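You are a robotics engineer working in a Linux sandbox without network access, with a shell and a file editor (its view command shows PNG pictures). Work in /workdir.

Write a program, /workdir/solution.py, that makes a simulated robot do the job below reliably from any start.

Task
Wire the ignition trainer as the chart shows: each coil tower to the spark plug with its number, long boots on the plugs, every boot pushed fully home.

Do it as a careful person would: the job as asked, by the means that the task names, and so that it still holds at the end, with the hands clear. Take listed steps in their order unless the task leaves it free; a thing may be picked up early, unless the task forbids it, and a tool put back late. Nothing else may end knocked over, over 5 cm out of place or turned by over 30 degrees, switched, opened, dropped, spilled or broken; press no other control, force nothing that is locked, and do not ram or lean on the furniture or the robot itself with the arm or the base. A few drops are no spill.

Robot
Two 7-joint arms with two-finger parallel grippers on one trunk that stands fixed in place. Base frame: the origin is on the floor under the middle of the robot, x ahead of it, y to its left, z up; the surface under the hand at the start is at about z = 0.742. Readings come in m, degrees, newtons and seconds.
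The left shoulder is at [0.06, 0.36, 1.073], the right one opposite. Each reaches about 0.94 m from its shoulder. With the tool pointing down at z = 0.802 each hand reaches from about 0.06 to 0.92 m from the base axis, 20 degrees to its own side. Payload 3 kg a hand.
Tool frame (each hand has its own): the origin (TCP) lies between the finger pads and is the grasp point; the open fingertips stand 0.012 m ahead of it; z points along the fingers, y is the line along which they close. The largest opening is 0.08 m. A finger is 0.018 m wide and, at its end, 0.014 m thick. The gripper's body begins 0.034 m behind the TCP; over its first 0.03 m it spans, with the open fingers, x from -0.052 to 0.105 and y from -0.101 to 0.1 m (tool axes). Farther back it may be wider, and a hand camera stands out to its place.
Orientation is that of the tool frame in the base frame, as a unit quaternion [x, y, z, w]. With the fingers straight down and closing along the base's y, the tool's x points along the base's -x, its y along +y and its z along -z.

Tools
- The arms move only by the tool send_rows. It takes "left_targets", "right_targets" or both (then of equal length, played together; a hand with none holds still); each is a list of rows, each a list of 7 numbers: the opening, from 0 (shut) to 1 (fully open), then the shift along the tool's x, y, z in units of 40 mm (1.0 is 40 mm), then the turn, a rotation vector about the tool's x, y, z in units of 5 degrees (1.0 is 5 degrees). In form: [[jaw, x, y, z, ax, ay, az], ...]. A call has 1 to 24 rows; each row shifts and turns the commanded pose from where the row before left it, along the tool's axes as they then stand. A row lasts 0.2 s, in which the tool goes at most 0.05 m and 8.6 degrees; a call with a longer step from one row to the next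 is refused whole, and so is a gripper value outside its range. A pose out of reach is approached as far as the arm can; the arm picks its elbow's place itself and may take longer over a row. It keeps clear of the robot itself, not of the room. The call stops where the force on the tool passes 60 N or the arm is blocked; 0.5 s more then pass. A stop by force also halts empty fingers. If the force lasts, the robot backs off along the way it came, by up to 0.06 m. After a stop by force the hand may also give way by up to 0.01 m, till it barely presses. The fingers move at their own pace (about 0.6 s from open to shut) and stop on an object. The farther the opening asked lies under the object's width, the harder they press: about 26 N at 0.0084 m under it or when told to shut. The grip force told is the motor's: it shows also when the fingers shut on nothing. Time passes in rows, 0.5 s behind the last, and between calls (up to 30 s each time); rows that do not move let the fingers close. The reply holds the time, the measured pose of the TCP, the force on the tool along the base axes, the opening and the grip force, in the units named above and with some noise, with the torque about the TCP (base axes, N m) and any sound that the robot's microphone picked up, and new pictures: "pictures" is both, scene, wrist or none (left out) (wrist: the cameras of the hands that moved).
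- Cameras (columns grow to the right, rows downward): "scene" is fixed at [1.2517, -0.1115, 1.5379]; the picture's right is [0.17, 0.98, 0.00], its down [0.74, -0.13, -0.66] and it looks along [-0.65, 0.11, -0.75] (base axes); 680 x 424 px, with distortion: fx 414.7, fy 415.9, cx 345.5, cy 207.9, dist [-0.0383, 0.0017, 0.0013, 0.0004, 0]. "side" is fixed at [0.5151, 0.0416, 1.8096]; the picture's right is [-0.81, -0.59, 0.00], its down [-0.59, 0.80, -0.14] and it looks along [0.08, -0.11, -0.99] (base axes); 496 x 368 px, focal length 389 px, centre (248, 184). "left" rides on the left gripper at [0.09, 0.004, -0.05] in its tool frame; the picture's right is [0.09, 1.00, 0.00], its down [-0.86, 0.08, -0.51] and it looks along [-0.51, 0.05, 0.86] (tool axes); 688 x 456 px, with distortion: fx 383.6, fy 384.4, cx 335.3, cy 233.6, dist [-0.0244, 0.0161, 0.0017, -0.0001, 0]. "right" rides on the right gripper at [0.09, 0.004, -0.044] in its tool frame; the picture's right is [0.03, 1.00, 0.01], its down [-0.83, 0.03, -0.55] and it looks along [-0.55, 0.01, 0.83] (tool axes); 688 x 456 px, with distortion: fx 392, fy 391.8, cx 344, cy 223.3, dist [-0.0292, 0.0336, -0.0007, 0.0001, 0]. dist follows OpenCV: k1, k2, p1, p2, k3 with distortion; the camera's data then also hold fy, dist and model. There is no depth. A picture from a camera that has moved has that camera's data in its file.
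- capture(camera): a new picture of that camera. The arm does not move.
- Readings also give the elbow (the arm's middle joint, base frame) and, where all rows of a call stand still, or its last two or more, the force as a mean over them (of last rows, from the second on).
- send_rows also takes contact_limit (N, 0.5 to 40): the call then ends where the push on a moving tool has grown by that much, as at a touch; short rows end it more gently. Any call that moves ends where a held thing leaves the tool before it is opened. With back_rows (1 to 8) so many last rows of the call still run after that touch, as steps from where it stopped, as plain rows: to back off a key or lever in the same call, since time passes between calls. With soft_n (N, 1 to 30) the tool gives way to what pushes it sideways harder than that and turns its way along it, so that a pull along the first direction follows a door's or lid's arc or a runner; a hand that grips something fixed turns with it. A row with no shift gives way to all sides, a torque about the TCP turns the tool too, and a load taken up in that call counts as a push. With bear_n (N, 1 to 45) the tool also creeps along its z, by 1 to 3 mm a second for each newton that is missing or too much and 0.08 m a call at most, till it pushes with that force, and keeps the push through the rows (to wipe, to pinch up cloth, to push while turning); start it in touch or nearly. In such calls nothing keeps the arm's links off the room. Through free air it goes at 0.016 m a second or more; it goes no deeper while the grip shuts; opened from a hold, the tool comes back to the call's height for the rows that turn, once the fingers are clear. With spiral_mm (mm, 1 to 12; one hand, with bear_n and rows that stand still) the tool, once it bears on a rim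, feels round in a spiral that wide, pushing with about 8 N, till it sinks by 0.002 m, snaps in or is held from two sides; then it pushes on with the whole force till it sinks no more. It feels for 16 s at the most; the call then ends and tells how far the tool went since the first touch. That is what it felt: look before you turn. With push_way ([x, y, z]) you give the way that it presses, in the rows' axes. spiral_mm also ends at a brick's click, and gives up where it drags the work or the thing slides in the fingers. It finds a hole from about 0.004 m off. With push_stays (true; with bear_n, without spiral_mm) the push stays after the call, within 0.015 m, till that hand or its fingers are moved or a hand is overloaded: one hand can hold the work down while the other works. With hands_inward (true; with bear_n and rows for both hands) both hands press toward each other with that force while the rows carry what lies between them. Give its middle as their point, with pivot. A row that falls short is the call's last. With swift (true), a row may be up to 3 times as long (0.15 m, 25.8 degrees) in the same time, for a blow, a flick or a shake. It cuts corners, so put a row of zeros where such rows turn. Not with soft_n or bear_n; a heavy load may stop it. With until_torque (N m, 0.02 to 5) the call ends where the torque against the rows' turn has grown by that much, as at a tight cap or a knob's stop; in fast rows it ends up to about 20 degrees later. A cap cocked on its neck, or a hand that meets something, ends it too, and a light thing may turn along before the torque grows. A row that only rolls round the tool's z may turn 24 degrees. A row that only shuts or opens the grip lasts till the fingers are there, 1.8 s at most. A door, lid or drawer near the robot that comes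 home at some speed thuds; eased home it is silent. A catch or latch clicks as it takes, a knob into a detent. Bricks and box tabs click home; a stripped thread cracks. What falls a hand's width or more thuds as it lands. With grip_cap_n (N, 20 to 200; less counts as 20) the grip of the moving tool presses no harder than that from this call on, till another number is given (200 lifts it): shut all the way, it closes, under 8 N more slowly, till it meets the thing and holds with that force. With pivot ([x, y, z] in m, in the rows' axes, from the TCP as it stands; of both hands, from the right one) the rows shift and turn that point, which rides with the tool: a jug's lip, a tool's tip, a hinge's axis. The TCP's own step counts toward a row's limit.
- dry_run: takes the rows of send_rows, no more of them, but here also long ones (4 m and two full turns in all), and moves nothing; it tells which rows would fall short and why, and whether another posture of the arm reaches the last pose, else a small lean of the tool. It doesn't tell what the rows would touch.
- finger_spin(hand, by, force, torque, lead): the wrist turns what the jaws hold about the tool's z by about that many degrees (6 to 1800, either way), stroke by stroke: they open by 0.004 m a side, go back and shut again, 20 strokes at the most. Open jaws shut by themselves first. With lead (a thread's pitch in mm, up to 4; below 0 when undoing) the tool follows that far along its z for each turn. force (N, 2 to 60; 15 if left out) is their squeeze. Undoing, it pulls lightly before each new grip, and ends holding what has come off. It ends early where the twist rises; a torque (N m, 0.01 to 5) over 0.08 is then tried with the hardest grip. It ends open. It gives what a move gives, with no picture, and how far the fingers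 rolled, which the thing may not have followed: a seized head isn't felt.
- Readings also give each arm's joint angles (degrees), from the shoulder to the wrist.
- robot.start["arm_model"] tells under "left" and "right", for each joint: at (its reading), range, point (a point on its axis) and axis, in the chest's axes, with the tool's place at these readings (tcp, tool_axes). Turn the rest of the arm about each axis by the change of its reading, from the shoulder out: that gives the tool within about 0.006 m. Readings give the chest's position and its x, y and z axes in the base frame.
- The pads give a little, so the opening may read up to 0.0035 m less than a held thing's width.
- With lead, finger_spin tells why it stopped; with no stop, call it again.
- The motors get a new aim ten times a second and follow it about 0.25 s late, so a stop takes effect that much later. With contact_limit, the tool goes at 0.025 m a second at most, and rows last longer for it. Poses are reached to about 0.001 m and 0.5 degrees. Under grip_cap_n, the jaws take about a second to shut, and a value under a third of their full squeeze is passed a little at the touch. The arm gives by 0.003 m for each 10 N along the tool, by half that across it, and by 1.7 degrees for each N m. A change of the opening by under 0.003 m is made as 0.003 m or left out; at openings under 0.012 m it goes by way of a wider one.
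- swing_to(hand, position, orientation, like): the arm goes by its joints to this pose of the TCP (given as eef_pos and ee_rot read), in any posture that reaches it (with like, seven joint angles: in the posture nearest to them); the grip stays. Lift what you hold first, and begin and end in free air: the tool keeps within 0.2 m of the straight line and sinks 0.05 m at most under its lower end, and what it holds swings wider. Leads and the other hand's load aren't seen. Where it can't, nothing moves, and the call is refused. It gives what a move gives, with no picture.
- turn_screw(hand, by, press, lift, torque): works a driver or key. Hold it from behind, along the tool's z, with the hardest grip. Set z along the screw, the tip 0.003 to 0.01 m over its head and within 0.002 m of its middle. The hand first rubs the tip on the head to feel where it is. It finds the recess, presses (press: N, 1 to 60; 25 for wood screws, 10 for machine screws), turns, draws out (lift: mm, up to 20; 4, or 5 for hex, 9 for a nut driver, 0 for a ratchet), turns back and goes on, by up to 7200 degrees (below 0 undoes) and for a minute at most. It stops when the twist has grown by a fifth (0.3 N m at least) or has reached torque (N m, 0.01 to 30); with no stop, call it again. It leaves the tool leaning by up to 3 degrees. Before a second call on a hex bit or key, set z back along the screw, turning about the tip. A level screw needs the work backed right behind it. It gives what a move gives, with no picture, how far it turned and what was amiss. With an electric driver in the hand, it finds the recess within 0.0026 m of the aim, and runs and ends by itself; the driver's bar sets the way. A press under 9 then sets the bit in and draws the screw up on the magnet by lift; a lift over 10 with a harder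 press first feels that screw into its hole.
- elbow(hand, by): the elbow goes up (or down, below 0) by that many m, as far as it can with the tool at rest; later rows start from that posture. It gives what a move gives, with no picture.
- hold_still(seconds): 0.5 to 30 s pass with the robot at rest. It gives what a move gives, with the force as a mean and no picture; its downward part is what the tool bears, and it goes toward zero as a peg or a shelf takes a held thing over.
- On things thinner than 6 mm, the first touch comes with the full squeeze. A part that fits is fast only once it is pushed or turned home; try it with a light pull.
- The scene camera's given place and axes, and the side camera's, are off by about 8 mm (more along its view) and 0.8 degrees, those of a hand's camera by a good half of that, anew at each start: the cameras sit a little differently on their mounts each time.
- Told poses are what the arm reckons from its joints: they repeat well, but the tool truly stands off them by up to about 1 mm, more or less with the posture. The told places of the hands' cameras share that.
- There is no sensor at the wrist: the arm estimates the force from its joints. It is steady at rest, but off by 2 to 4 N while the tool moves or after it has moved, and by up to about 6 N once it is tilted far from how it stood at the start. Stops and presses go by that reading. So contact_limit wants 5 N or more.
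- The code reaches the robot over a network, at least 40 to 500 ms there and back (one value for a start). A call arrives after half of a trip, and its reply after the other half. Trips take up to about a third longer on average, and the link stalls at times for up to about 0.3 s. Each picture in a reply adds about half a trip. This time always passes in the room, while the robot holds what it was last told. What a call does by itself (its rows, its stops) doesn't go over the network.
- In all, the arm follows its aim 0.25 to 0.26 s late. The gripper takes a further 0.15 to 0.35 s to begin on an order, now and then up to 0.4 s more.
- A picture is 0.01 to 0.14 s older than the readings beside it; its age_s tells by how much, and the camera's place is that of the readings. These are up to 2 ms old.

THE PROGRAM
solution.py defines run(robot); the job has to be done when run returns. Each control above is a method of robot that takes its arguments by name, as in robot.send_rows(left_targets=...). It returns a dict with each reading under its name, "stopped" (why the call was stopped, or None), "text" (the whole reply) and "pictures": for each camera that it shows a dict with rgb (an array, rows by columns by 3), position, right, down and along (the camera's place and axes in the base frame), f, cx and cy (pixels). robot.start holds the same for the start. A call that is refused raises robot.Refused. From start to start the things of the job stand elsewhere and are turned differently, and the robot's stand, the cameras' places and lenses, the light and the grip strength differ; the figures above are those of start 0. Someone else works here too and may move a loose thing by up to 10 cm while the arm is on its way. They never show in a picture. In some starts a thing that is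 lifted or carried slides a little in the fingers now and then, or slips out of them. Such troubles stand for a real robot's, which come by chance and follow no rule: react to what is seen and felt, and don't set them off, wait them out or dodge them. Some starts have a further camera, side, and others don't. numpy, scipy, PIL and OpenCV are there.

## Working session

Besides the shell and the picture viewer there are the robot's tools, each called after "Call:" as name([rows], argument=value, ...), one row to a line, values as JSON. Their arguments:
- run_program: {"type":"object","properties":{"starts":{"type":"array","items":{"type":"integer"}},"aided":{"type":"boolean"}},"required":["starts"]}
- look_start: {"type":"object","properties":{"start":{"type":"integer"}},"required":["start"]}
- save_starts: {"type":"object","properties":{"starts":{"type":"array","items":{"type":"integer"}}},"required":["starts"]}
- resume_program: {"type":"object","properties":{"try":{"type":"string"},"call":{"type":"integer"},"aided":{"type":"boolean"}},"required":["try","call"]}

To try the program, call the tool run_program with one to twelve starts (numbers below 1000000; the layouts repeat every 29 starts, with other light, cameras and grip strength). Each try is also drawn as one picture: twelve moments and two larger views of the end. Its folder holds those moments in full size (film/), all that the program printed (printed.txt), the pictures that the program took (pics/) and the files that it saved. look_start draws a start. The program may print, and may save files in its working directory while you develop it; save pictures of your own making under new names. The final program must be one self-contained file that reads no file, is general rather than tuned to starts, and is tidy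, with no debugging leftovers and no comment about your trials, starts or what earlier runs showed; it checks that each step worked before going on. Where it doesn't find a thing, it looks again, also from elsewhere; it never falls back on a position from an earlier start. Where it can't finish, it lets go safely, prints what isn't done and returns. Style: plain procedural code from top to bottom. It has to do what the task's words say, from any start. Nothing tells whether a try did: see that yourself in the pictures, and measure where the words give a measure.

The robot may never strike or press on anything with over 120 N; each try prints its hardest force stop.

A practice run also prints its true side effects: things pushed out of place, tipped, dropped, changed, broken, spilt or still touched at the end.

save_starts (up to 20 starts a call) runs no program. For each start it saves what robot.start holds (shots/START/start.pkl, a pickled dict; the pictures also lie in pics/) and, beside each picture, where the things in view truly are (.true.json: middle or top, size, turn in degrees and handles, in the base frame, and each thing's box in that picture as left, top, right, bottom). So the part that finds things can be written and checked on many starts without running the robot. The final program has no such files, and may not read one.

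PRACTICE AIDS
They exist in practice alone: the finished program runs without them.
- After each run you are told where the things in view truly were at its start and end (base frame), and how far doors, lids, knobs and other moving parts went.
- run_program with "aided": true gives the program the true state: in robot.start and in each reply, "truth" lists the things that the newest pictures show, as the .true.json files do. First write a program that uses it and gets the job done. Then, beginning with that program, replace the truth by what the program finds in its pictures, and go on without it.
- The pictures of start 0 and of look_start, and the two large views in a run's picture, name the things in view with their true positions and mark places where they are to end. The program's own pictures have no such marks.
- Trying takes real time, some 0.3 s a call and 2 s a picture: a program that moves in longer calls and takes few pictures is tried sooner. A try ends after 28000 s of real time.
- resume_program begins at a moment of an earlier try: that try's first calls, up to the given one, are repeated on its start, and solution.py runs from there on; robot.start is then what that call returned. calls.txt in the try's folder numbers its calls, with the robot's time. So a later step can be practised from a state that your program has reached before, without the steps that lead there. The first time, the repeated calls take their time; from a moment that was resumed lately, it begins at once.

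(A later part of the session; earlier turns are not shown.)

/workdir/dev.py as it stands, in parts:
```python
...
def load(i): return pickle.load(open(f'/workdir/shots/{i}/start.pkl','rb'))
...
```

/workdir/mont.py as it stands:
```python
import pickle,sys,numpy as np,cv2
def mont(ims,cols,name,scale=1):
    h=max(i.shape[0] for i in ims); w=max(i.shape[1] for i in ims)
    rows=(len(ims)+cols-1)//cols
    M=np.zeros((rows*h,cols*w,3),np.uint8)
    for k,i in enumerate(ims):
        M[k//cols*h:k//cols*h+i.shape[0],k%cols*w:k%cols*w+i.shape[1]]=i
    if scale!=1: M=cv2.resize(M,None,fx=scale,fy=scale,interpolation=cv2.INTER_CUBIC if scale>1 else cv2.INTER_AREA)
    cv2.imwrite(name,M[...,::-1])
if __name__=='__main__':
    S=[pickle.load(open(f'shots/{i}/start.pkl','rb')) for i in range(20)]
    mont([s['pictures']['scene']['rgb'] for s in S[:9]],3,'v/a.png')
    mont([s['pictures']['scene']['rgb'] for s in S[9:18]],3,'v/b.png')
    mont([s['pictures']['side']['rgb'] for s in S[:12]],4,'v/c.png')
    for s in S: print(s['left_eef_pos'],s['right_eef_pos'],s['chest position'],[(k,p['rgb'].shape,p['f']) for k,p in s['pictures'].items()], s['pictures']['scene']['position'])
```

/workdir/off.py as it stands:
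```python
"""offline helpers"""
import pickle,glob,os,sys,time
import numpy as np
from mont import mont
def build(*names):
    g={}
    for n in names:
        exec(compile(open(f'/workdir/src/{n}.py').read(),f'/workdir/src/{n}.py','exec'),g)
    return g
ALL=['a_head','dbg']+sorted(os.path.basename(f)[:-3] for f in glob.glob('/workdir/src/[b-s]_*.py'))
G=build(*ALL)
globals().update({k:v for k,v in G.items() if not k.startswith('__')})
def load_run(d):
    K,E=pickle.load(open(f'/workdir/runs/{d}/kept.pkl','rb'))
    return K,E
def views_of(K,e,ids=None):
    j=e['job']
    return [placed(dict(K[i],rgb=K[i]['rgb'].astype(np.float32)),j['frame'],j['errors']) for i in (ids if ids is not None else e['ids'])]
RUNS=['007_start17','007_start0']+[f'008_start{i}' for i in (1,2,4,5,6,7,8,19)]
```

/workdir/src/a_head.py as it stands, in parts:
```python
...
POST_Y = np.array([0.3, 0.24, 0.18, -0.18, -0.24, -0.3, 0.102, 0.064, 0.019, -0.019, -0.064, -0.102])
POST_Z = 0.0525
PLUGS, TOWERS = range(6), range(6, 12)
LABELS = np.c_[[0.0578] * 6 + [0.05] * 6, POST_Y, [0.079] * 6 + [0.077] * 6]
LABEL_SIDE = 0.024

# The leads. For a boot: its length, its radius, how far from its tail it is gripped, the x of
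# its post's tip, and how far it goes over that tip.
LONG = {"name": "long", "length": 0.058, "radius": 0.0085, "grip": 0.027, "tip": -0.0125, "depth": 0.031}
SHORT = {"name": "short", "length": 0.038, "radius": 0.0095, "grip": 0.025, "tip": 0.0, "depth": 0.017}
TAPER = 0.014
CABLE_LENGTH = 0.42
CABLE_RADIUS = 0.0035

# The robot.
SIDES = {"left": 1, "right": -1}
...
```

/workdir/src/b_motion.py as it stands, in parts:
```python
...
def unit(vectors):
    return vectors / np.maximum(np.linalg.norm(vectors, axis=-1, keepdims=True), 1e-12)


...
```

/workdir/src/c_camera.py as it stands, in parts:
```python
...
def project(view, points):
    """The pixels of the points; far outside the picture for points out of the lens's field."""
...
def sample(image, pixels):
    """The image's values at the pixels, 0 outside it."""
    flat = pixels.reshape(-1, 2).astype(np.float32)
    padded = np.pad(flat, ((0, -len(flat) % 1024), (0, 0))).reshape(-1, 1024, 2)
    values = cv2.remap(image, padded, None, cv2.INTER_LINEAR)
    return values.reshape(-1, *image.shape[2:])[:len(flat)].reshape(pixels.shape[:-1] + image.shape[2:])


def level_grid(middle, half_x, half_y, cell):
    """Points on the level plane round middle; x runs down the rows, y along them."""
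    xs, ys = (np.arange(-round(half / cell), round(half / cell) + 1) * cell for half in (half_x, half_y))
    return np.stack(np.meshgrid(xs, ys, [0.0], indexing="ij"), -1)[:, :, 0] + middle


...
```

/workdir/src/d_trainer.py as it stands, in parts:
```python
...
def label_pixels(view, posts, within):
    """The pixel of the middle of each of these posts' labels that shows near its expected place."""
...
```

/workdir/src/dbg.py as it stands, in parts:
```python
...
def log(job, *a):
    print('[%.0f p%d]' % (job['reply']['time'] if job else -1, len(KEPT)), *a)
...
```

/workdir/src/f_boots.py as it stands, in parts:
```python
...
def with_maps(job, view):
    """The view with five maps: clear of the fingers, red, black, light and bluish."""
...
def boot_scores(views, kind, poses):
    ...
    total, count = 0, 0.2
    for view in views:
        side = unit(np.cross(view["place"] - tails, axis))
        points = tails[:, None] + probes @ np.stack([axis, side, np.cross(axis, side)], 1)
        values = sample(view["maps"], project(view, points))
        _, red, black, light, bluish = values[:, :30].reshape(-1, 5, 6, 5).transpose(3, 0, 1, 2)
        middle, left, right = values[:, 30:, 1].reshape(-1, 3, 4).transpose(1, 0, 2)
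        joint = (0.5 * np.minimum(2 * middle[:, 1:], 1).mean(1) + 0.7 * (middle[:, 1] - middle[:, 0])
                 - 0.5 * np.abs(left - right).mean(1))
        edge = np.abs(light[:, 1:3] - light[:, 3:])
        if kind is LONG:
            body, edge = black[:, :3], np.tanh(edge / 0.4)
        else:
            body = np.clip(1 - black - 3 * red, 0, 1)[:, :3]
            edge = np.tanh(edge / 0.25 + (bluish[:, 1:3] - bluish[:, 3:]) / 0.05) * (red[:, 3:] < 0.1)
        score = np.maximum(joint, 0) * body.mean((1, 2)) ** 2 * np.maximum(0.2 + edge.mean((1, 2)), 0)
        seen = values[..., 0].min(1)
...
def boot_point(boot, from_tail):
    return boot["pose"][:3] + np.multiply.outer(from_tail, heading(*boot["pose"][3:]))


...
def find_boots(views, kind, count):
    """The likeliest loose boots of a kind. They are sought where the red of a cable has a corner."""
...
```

```bash
cd /workdir; sed -i 's/- 0.5 \* np.abs(left - right).mean(1))/- 0.9 * np.abs(left - right).mean(1))/' src/f_boots.py
cat > src/g_cables.py <<'EOF'
# ---------------------------------------------------------------- tracing the cables

def cable_view(view, boots):
    """The view with two maps: where a cable would not be hidden by a finger, boot or post, and red."""
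    clear = view["maps"][..., 0].copy()
    rods = [(np.array([[0, y, POST_Z], [0.04, y, POST_Z]]), 0.007) for y in POST_Y]
    rods += [(boot_point(boot, np.array([0.012, boot["kind"]["length"] - 0.006])), 0.01)
             for boot in boots if boot["score"] > SURE_BOOT]
    for ends, radius in rods:
        width = 2 * radius * view["focal"][0] / max((ends[0] - view["place"]) @ view["axes"][:, 2], 0.1)
        cv2.line(clear, *project(view, ends).round().astype(int).tolist(), 0, max(round(width), 1))
    return dict(view, maps=np.dstack([clear, view["maps"][..., 1]]))


def cable_costs(views, points, directions):
    """How unlike a cable with that direction each point looks: about 0 on one and 1 beside it."""
    total, count = 0, 1e-6
    for view in views:
        side = 0.004 * unit(np.cross(view["place"] - points, directions))
        values = sample(view["maps"], project(view, np.stack([points, points + side, points - side])))
        seen, (middle, left, right) = values[0, :, 0], values[..., 1]
        ridge = np.clip((middle - np.maximum(left, right)) / (0.6 * middle + 0.03), 0, 1)
        total, count = total + seen * (np.clip(1 - middle / 0.45, 0, 1) + 0.25 * (1 - ridge)), count + seen
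    unseen = 0.15 * np.clip(2 - count, 0, 1) + 0.25 * np.clip(1 - count, 0, 1)
    height = points[:, 2] - CABLE_RADIUS
    return total / count + unseen + np.maximum(0.4 * height, -100 * (height + 0.001)) + (points[:, 0] > 0.06)


def best_of_each(keys, most):
    """Of rows that are sorted from best to worst, the indices of the first few with each key."""
    codes = np.floor(keys).astype(np.int64) @ 1009 ** np.arange(keys.shape[1])
    order = np.argsort(codes, kind="stable")
    rank = np.arange(len(order)) - np.searchsorted(codes[order], codes[order])
    return np.sort(order[rank < most])


def trace_half(views, boot):
    """The likely courses of the cable from a boot to just short of its middle, with their costs."""
    random = np.random.default_rng(0)
    paths, costs = boot_point(boot, np.array([[0, -TRACE_STEP]])), np.zeros(1)
    while paths.shape[1] < round(CABLE_LENGTH / 2 / TRACE_STEP):
        parents = np.arange(5000) % len(paths)
        before = unit(paths[:, -1] - paths[:, -2])[parents]
        ways = unit(before + random.normal(size=(5000, 3)) * random.uniform(0.04, 0.33, (5000, 1)))
        points = paths[parents, -1] + TRACE_STEP * ways
        totals = costs[parents] + BEND_COST * ((ways - before) ** 2).sum(1) + cable_costs(views, points, ways)
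        kept = np.argsort(totals)
        kept = kept[best_of_each(np.c_[points[kept] / 0.002, ways[kept] / 0.2], 1)]
        kept = kept[best_of_each(points[kept] / [0.007, 0.007, 0.012], 10)][:400]
        paths, costs = np.concatenate([paths[parents[kept]], points[kept, None]], 1), totals[kept]
    return paths, costs


def join_halves(one, other):
    """The best whole cable that two traced halves make, if it has to have a lead's length, and its cost."""
    chords = other[0][None, :200, -1] - one[0][:200, None, -1]
    ways = [unit(paths[:200, -1] - paths[:200, -2]) for paths, _ in (one, other)]
    bends = ((unit(chords) - ways[0][:, None]) ** 2).sum(2) + ((unit(chords) + ways[1]) ** 2).sum(2)
    excess = np.linalg.norm(chords, axis=2) + 2 * (one[0].shape[1] - 1) * TRACE_STEP - CABLE_LENGTH
    costs = one[1][:200, None] + other[1][:200] + 0.6 * BEND_COST * bends + (excess / 0.006) ** 2
    i, j = np.unravel_index(costs.argmin(), costs.shape)
    return np.r_[one[0][i], other[0][j, ::-1]], costs.min()


def pair_boots(views, longs, shorts):
    """The leads: each has its two boots, its cable, and how much worse any other pairing would be."""
    views = [cable_view(view, longs + shorts) for view in views]
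    halves = [[trace_half(views, boot) for boot in boots] for boots in (longs, shorts)]
    cables, gains = {}, np.zeros((len(longs), len(shorts)))
    for i, j in np.ndindex(gains.shape):
        cables[i, j], cost = join_halves(halves[0][i], halves[1][j])
        gains[i, j] = max(20 * (min(longs[i]["score"], 0.8) + min(shorts[j]["score"], 0.8)) - cost, 0)
    pairs = linear_sum_assignment(-gains)
    leads = []
    for i, j in zip(*pairs):
        others = gains.copy()
        others[i, j] = 0
        margin = gains[pairs].sum() - others[linear_sum_assignment(-others)].sum()
        if gains[i, j] > 0:
            leads.append({"boots": [longs[i], shorts[j]], "cable": cables[i, j], "margin": margin, "gain": gains[i, j]})
    return sorted(leads, key=lambda lead: -lead["gain"])[:6]


EOF
sed -i 's/^CABLE_RADIUS = 0.0035/CABLE_RADIUS = 0.0035\nTRACE_STEP = 0.007\nBEND_COST = 2.5\nSURE_BOOT = 0.6/' src/a_head.py
cat >> off.py <<'EOF'
import cv2
COL=[(255,255,0),(0,255,0),(0,255,255),(255,0,255),(60,60,255),(255,255,255),(255,128,0),(0,0,0)]
def draw(v,leads,boots=()):
    im=np.clip(v['rgb']*150/np.median(v['rgb']),0,255).astype(np.uint8).copy()
    for l,c in zip(leads,COL):
        cv2.polylines(im,[(project(v,l['cable'])*8).astype(np.int32)],False,c,1,cv2.LINE_AA,3)
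        for b in l['boots']:
            cv2.polylines(im,[(project(v,boot_point(b,np.array([0,b['kind']['length']])))*8).astype(np.int32)],False,c,2,cv2.LINE_AA,3)
    for b in boots:
        cv2.polylines(im,[(project(v,boot_point(b,np.array([0,b['kind']['length']])))*8).astype(np.int32)],False,(0,0,0),1,cv2.LINE_AA,3)
    return im
def desc(leads):
    return ' '.join('%.0f/%.0f/%.0f/z%.0f'%(l['gain'],l['margin'],1000*np.linalg.norm(np.diff(l['cable'],axis=0),axis=1).sum(),1000*l['cable'][:,2].max()) for l in leads)
EOF
cat > y5.py <<'EOF'
from off import *
ims=[]
if len(sys.argv)>1: G['CABLE_LENGTH']=float(sys.argv[1])
for d in RUNS[:int(sys.argv[2]) if len(sys.argv)>2 else None]:
    K,E=load_run(d); e=[e for e in E if e['kind']=='survey'][0]; t0=time.time(); V=[with_maps(e['job'],v) for v in views_of(K,e)]
    L,S=find_boots(V,LONG,6),find_boots(V,SHORT,6)
    leads=pair_boots(V,L,S)
    print(d[9:],'%.1fs'%(time.time()-t0),len(L),len(S),desc(leads))
    ims+=[draw(V[1],leads),draw(V[0],leads)]
mont(ims[:6],2,'v/s0.png')
if len(ims)>12: mont(ims[6:12],2,'v/s1.png');mont(ims[12:],2,'v/s2.png',.8)
EOF
python y5.py 0.42 3
```

```text
17 4.5s 7 9 26/26/423/z10 26/26/421/z13 26/26/428/z10 24/24/427/z15 24/24/431/z10 14/14/435/z75
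0 4.5s 7 9 27/27/424/z11 26/18/427/z10 26/26/422/z15 26/26/425/z11 24/24/426/z10 22/22/430/z9
1 4.3s 9 9 24/24/426/z10 24/24/426/z10 23/23/422/z17 22/22/420/z20 20/6/421/z15 19/3/426/z20
```

View /workdir/v/s0.png

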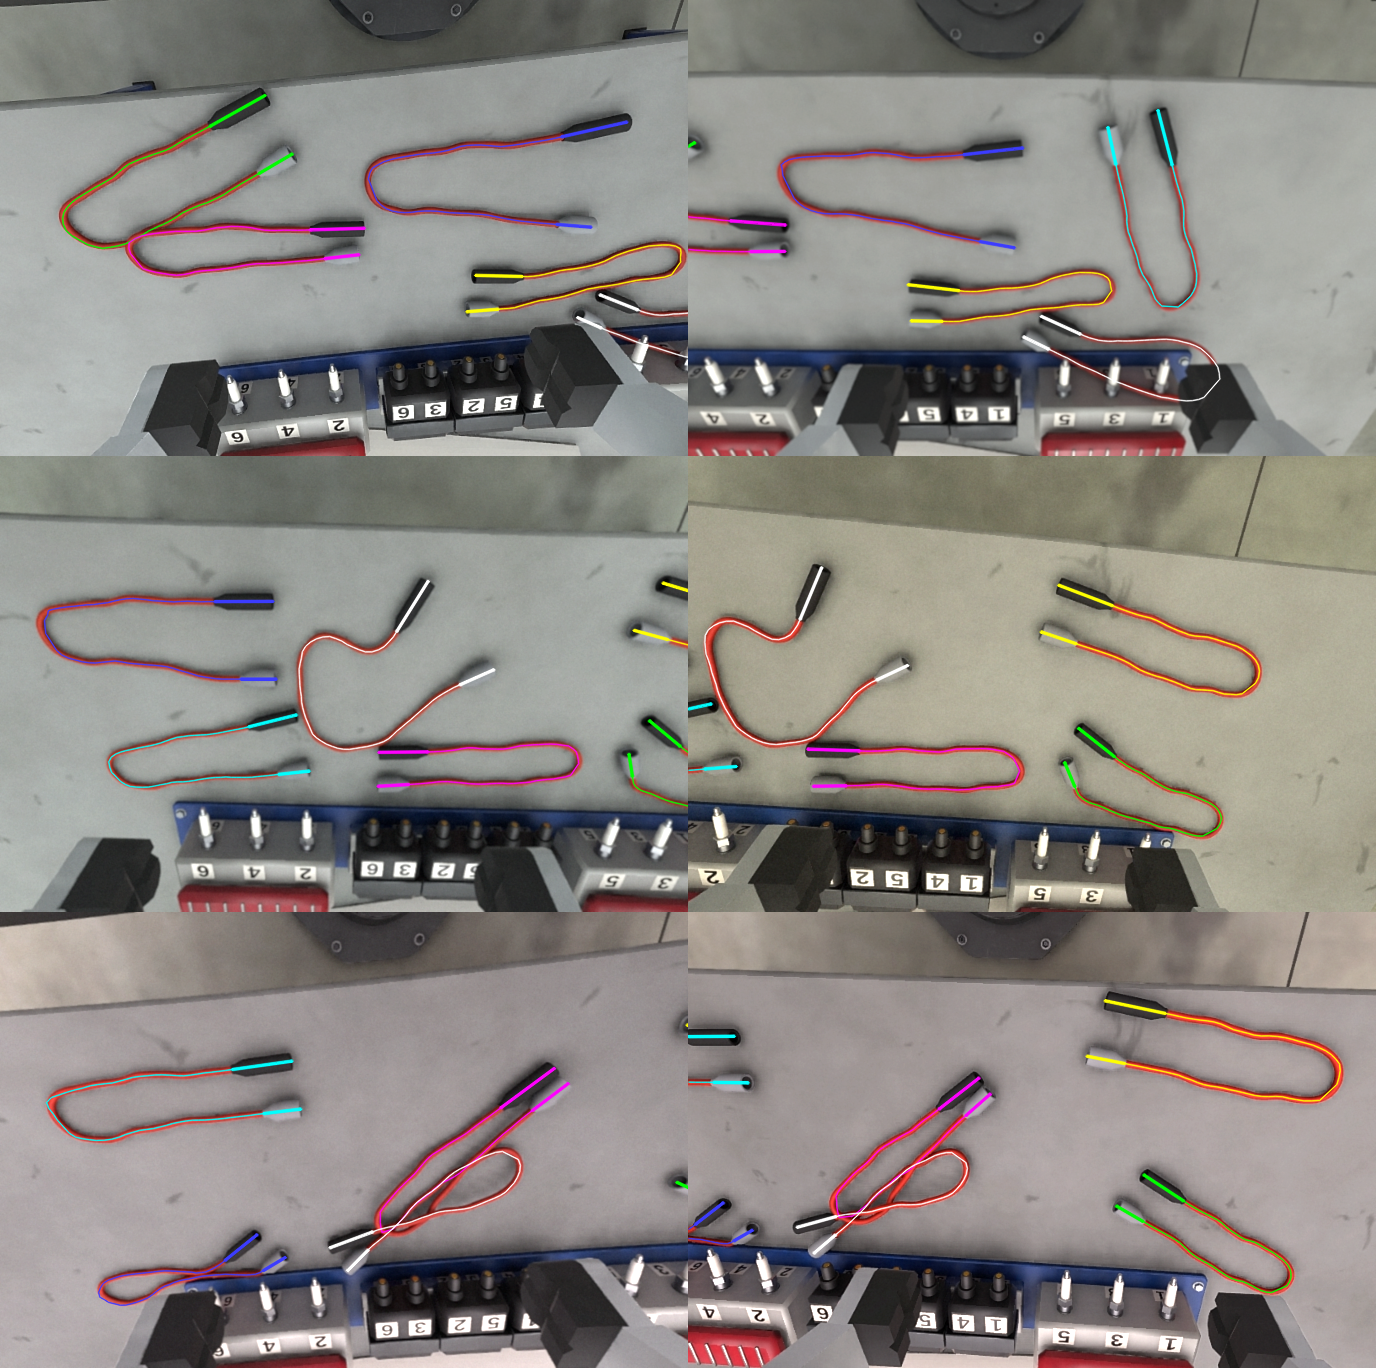

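```bash
cd /workdir; python y5.py 0.45 2;  python y5.py 0.437
```

```text
17 4.2s 7 9 24/19/452/z13 23/23/443/z22 22/22/446/z10 21/21/444/z10 21/19/444/z19 19/19/448/z89
0 4.7s 7 9 23/23/445/z10 23/17/443/z12 22/22/444/z27 22/22/443/z10 21/21/447/z11 16/16/450/z9
17 4.6s 7 9 27/27/434/z10 26/26/431/z10 26/26/433/z10 25/25/436/z19 25/25/433/z15 20/20/437/z76
0 4.7s 7 9 28/28/435/z10 28/28/433/z10 26/26/432/z11 26/20/431/z10 26/26/434/z11 23/23/430/z9
1 5.1s 9 9 26/26/434/z11 25/25/433/z10 24/24/432/z10 22/22/433/z23 21/9/437/z11 18/4/434/z20
2 5.1s 9 9 25/6/437/z12 25/25/435/z19 25/6/432/z11 24/24/437/z23 22/22/432/z10
4 4.6s 7 9 26/26/432/z12 25/25/432/z11 24/24/434/z13 21/21/433/z11 20/15/430/z45 18/18/434/z115
5 4.2s 6 9 26/26/433/z11 26/26/434/z17 26/26/436/z11 24/24/437/z10 24/22/436/z14 23/15/432/z11
6 5.0s 9 9 26/21/437/z12 26/26/432/z13 25/15/436/z10 24/24/431/z11 24/18/437/z14 24/18/434/z14
7 4.9s 9 9 25/18/431/z9 24/24/435/z12 24/24/434/z10 24/24/437/z12 23/23/435/z18 23/23/432/z11
8 5.1s 9 9 26/26/433/z12 25/8/437/z17 23/8/433/z18 23/23/436/z11 23/9/430/z18 22/22/433/z18
19 5.0s 9 9 27/27/436/z11 26/26/432/z11 26/15/437/z12 24/24/435/z15 20/16/432/z11 11/11/431/z18
```

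View /workdir/v/s1.png

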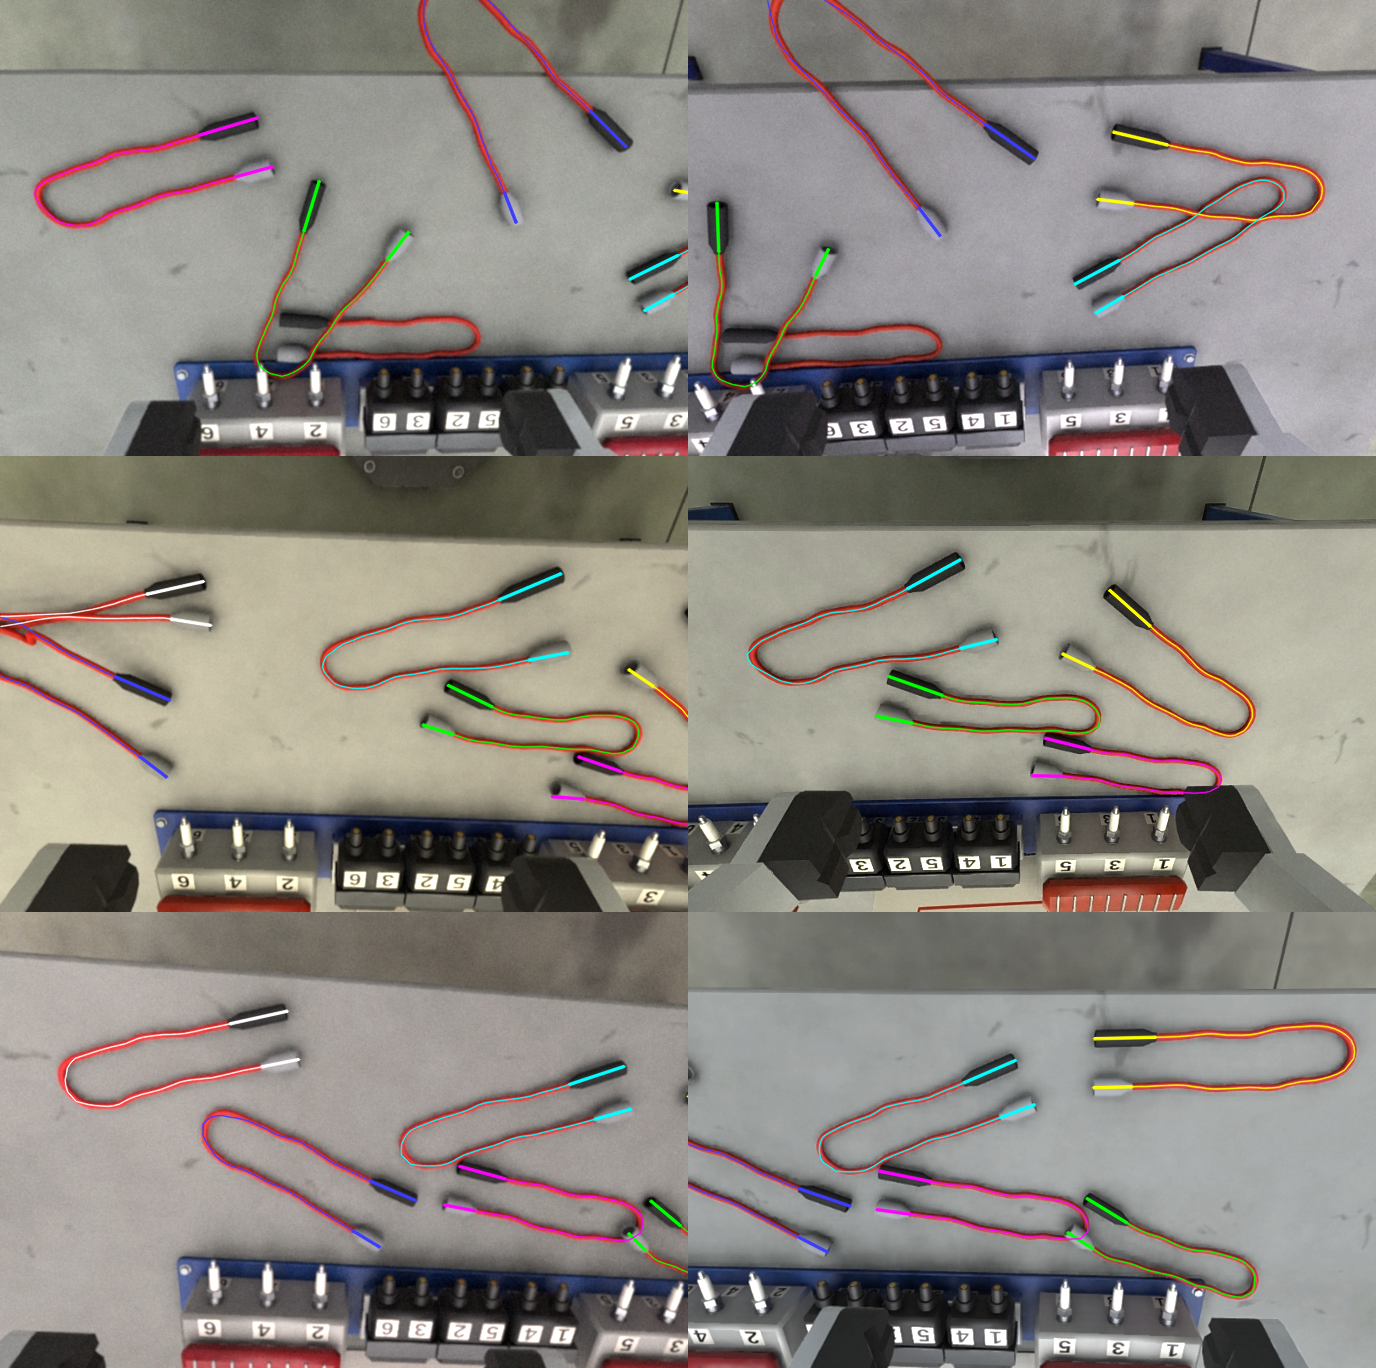

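```bash
cd /workdir; sed -i 's/^CABLE_LENGTH = 0.42/CABLE_LENGTH = 0.433/' src/a_head.py
python - <<'EOF'
s=open('/workdir/src/a_head.py').read()
s=s.replace('LABEL_SIDE = 0.024\n','''LABEL_SIDE = 0.024
DIGITS = """
####. ####. ####. ..##. ##### .####
.###. ...## ...## .###. ##... ##...
.###. ...## ...## .#.#. ####. ####.
.###. ..##. .###. #..#. ...## ##.##
.###. .##.. ...## ##### ...## ##.##
.###. ###.. ...## ##### ...## ##.##
##### ##### ####. ...#. ####. .###.
"""
''')
open('/workdir/src/a_head.py','w').write(s)
EOF
cat > src/e_digits.py <<'EOF'
def label_digit(view, post):
    """How well a post's label fits each of the digits 1 to 6 in a view."""
    grid = level_grid(LABELS[post], 0.0095, 0.0095, 0.00025)[::-1, ::-1]
    light = sample(view["rgb"].mean(2), project(view, grid))
    ink = light < np.percentile(light, [3, 90]).mean()
    rows, columns = np.flatnonzero(ink.sum(1) > 3), np.flatnonzero(ink.sum(0) > 3)
    if len(rows) < 20 or len(columns) < 10:
        return np.zeros(6)
    shape = cv2.resize(-light[rows[0]:rows[-1] + 1, columns[0]:columns[-1] + 1], (5, 7), interpolation=cv2.INTER_AREA)
    patterns = np.array([[mark == "#" for mark in "".join(DIGITS.split()[k::6])] for k in range(6)])
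    return np.corrcoef(shape.ravel(), patterns)[0, 1:]


def read_numbers(views):
    """The number of each of the twelve posts, or None if the labels can't be read."""
    fits = [[] for _ in POST_Y]
    for view in views:
        for post in label_pixels(view, range(12), 0.002):
            fits[post].append(label_digit(view, post))
    if not all(fits):
        return None
    fits = np.array([np.median(each, 0) for each in fits])
    digits = np.concatenate([linear_sum_assignment(-fits[posts])[1] for posts in (PLUGS, TOWERS)])
    log(None, 'digits', digits + 1, fits[range(12), digits].round(2), (fits[range(12), digits] - np.sort(fits, 1)[:, -2]).round(2))  #DBG
    return digits + 1 if fits[range(12), digits].min() > 0.4 else None


EOF
cat > y6.py <<'EOF'
from off import *
acc={k:[] for k in range(1,7)}
for d in RUNS:
    K,E=load_run(d); e=E[-1]; V=views_of(K,e,range(len(K)))
    n=read_numbers(V[:10]); 
    if n is None: print('none', sum(([p for p in label_pixels(v,range(12),.002)] for v in V[:10]),[])); read_numbers(V)
EOF
python y6.py
```

```text
[-1 p0] digits [1 3 5 2 4 6 1 4 5 2 3 6] [0.68 0.7  0.7  0.75 0.74 0.42 0.66 0.81 0.69 0.82 0.7  0.74] [0.36 0.32 0.13 0.44 0.48 0.17 0.34 0.55 0.02 0.49 0.31 0.48]
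[-1 p0] digits [1 3 5 2 4 6 1 4 5 2 3 6] [0.67 0.68 0.7  0.75 0.66 0.7  0.66 0.79 0.7  0.84 0.7  0.76] [0.36 0.31 0.15 0.47 0.47 0.42 0.35 0.55 0.06 0.53 0.32 0.48]
[-1 p0] digits [1 3 5 2 4 6 1 4 5 2 3 6] [0.63 0.66 0.7  0.77 0.73 0.7  0.62 0.8  0.69 0.83 0.72 0.76] [0.37 0.3  0.12 0.51 0.54 0.38 0.3  0.54 0.04 0.5  0.33 0.48]
[-1 p0] digits [1 3 5 2 4 6 1 4 5 2 3 6] [0.7  0.66 0.68 0.79 0.68 0.66 0.68 0.8  0.71 0.82 0.71 0.75] [0.51 0.32 0.17 0.5  0.55 0.38 0.36 0.57 0.08 0.51 0.31 0.5 ]
[-1 p0] digits [1 3 5 2 4 6 1 4 5 2 3 6] [0.67 0.68 0.73 0.77 0.7  0.65 0.63 0.81 0.7  0.82 0.7  0.74] [0.36 0.33 0.17 0.51 0.55 0.37 0.31 0.56 0.05 0.49 0.31 0.47]
[-1 p0] digits [1 3 5 2 4 6 1 4 5 2 3 6] [0.69 0.68 0.71 0.78 0.72 0.67 0.7  0.8  0.71 0.83 0.73 0.75] [0.36 0.33 0.18 0.5  0.55 0.42 0.38 0.56 0.08 0.5  0.32 0.49]
[-1 p0] digits [1 3 5 2 4 6 1 4 5 2 3 6] [0.68 0.69 0.71 0.77 0.7  0.66 0.64 0.8  0.71 0.82 0.71 0.76] [0.36 0.33 0.13 0.48 0.5  0.42 0.32 0.55 0.06 0.5  0.32 0.49]
[-1 p0] digits [1 3 5 2 4 6 1 4 5 2 3 6] [0.73 0.63 0.71 0.73 0.76 0.71 0.67 0.8  0.7  0.82 0.72 0.75] [0.5  0.3  0.23 0.46 0.56 0.44 0.34 0.56 0.05 0.49 0.32 0.47]
[-1 p0] digits [1 3 5 2 4 6 1 4 5 2 3 6] [0.64 0.68 0.7  0.77 0.73 0.69 0.66 0.82 0.7  0.82 0.7  0.73] [0.36 0.3  0.2  0.47 0.49 0.49 0.33 0.56 0.07 0.49 0.31 0.47]
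[-1 p0] digits [1 3 5 2 4 6 1 4 5 2 3 6] [0.64 0.67 0.73 0.77 0.69 0.7  0.62 0.8  0.69 0.82 0.7  0.74] [0.39 0.32 0.14 0.48 0.48 0.43 0.3  0.54 0.05 0.5  0.31 0.48]
```

```bash
cd /workdir; cat > y6.py <<'EOF'
from off import *
acc={k:[] for k in range(1,7)}
N=[1,3,5,2,4,6,1,4,5,2,3,6]
for d in RUNS[1:5]:
    K,E=load_run(d); e=E[-1]; V=views_of(K,e,range(len(K)))
    cnt=np.zeros(12,int)
    for view in V:
        for post in label_pixels(view,range(12),.002):
            cnt[post]+=1
            grid = level_grid(LABELS[post], 0.0095, 0.0095, 0.00025)[::-1, ::-1]
            light = sample(view["rgb"].mean(2), project(view, grid))
            ink = light < np.percentile(light, [3, 90]).mean()
            rows, columns = np.flatnonzero(ink.sum(1) > 3), np.flatnonzero(ink.sum(0) > 3)
            acc[N[post]].append(cv2.resize(ink[rows[0]:rows[-1] + 1, columns[0]:columns[-1] + 1].astype(float), (5, 7), interpolation=cv2.INTER_AREA))
    print(cnt)
M=[np.median(acc[k],0) for k in range(1,7)]
for r in range(7): print(' '.join(''.join(str(int(x*9.99)) for x in m[r]) for m in M),'   ',' '.join(''.join('#' if x>.5 else '.' for x in m[r]) for m in M))
EOF
python y6.py; python -c "
import pickle,numpy as np
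from mont import mont
S=[pickle.load(open(f'shots/{i}/start.pkl','rb')) for i in (0,3,9,10,12,15)]
mont([s['pictures']['scene']['rgb'] for s in S],2,'v/a.png')"
```

```text
[ 3  6  9  9  8  5 10 10 10 11 10  9]
[ 6  8  8  9  7  4 12 13 12 11 11 12]
[ 4  7 10  8  7  5 11 11 12 12 11 11]
[ 7 10 10  9  8  6 11 12 12 12 12 11]
17920 28993 38982 00591 79994 07982     .##.. .###. .###. ..##. ####. .###.
76930 76178 76187 01992 86000 67143     ###.. ##.## ##.## ..##. ##... ##...
01930 00078 00186 07392 97540 95330     ..#.. ...## ...## .#.#. ###.. ##...
01920 00692 01991 36092 77597 99586     ..#.. ..##. ..##. .#.#. ##### #####
01920 07810 00068 96495 00049 95049     ..#.. .##.. ...## ##.## ....# ##..#
02930 69100 85069 55597 73068 67068     ..#.. ##... ##.## ##### #..## ##.##
89998 99998 38983 00091 38971 17982     ##### ##### .###. ...#. .###. .###.
```

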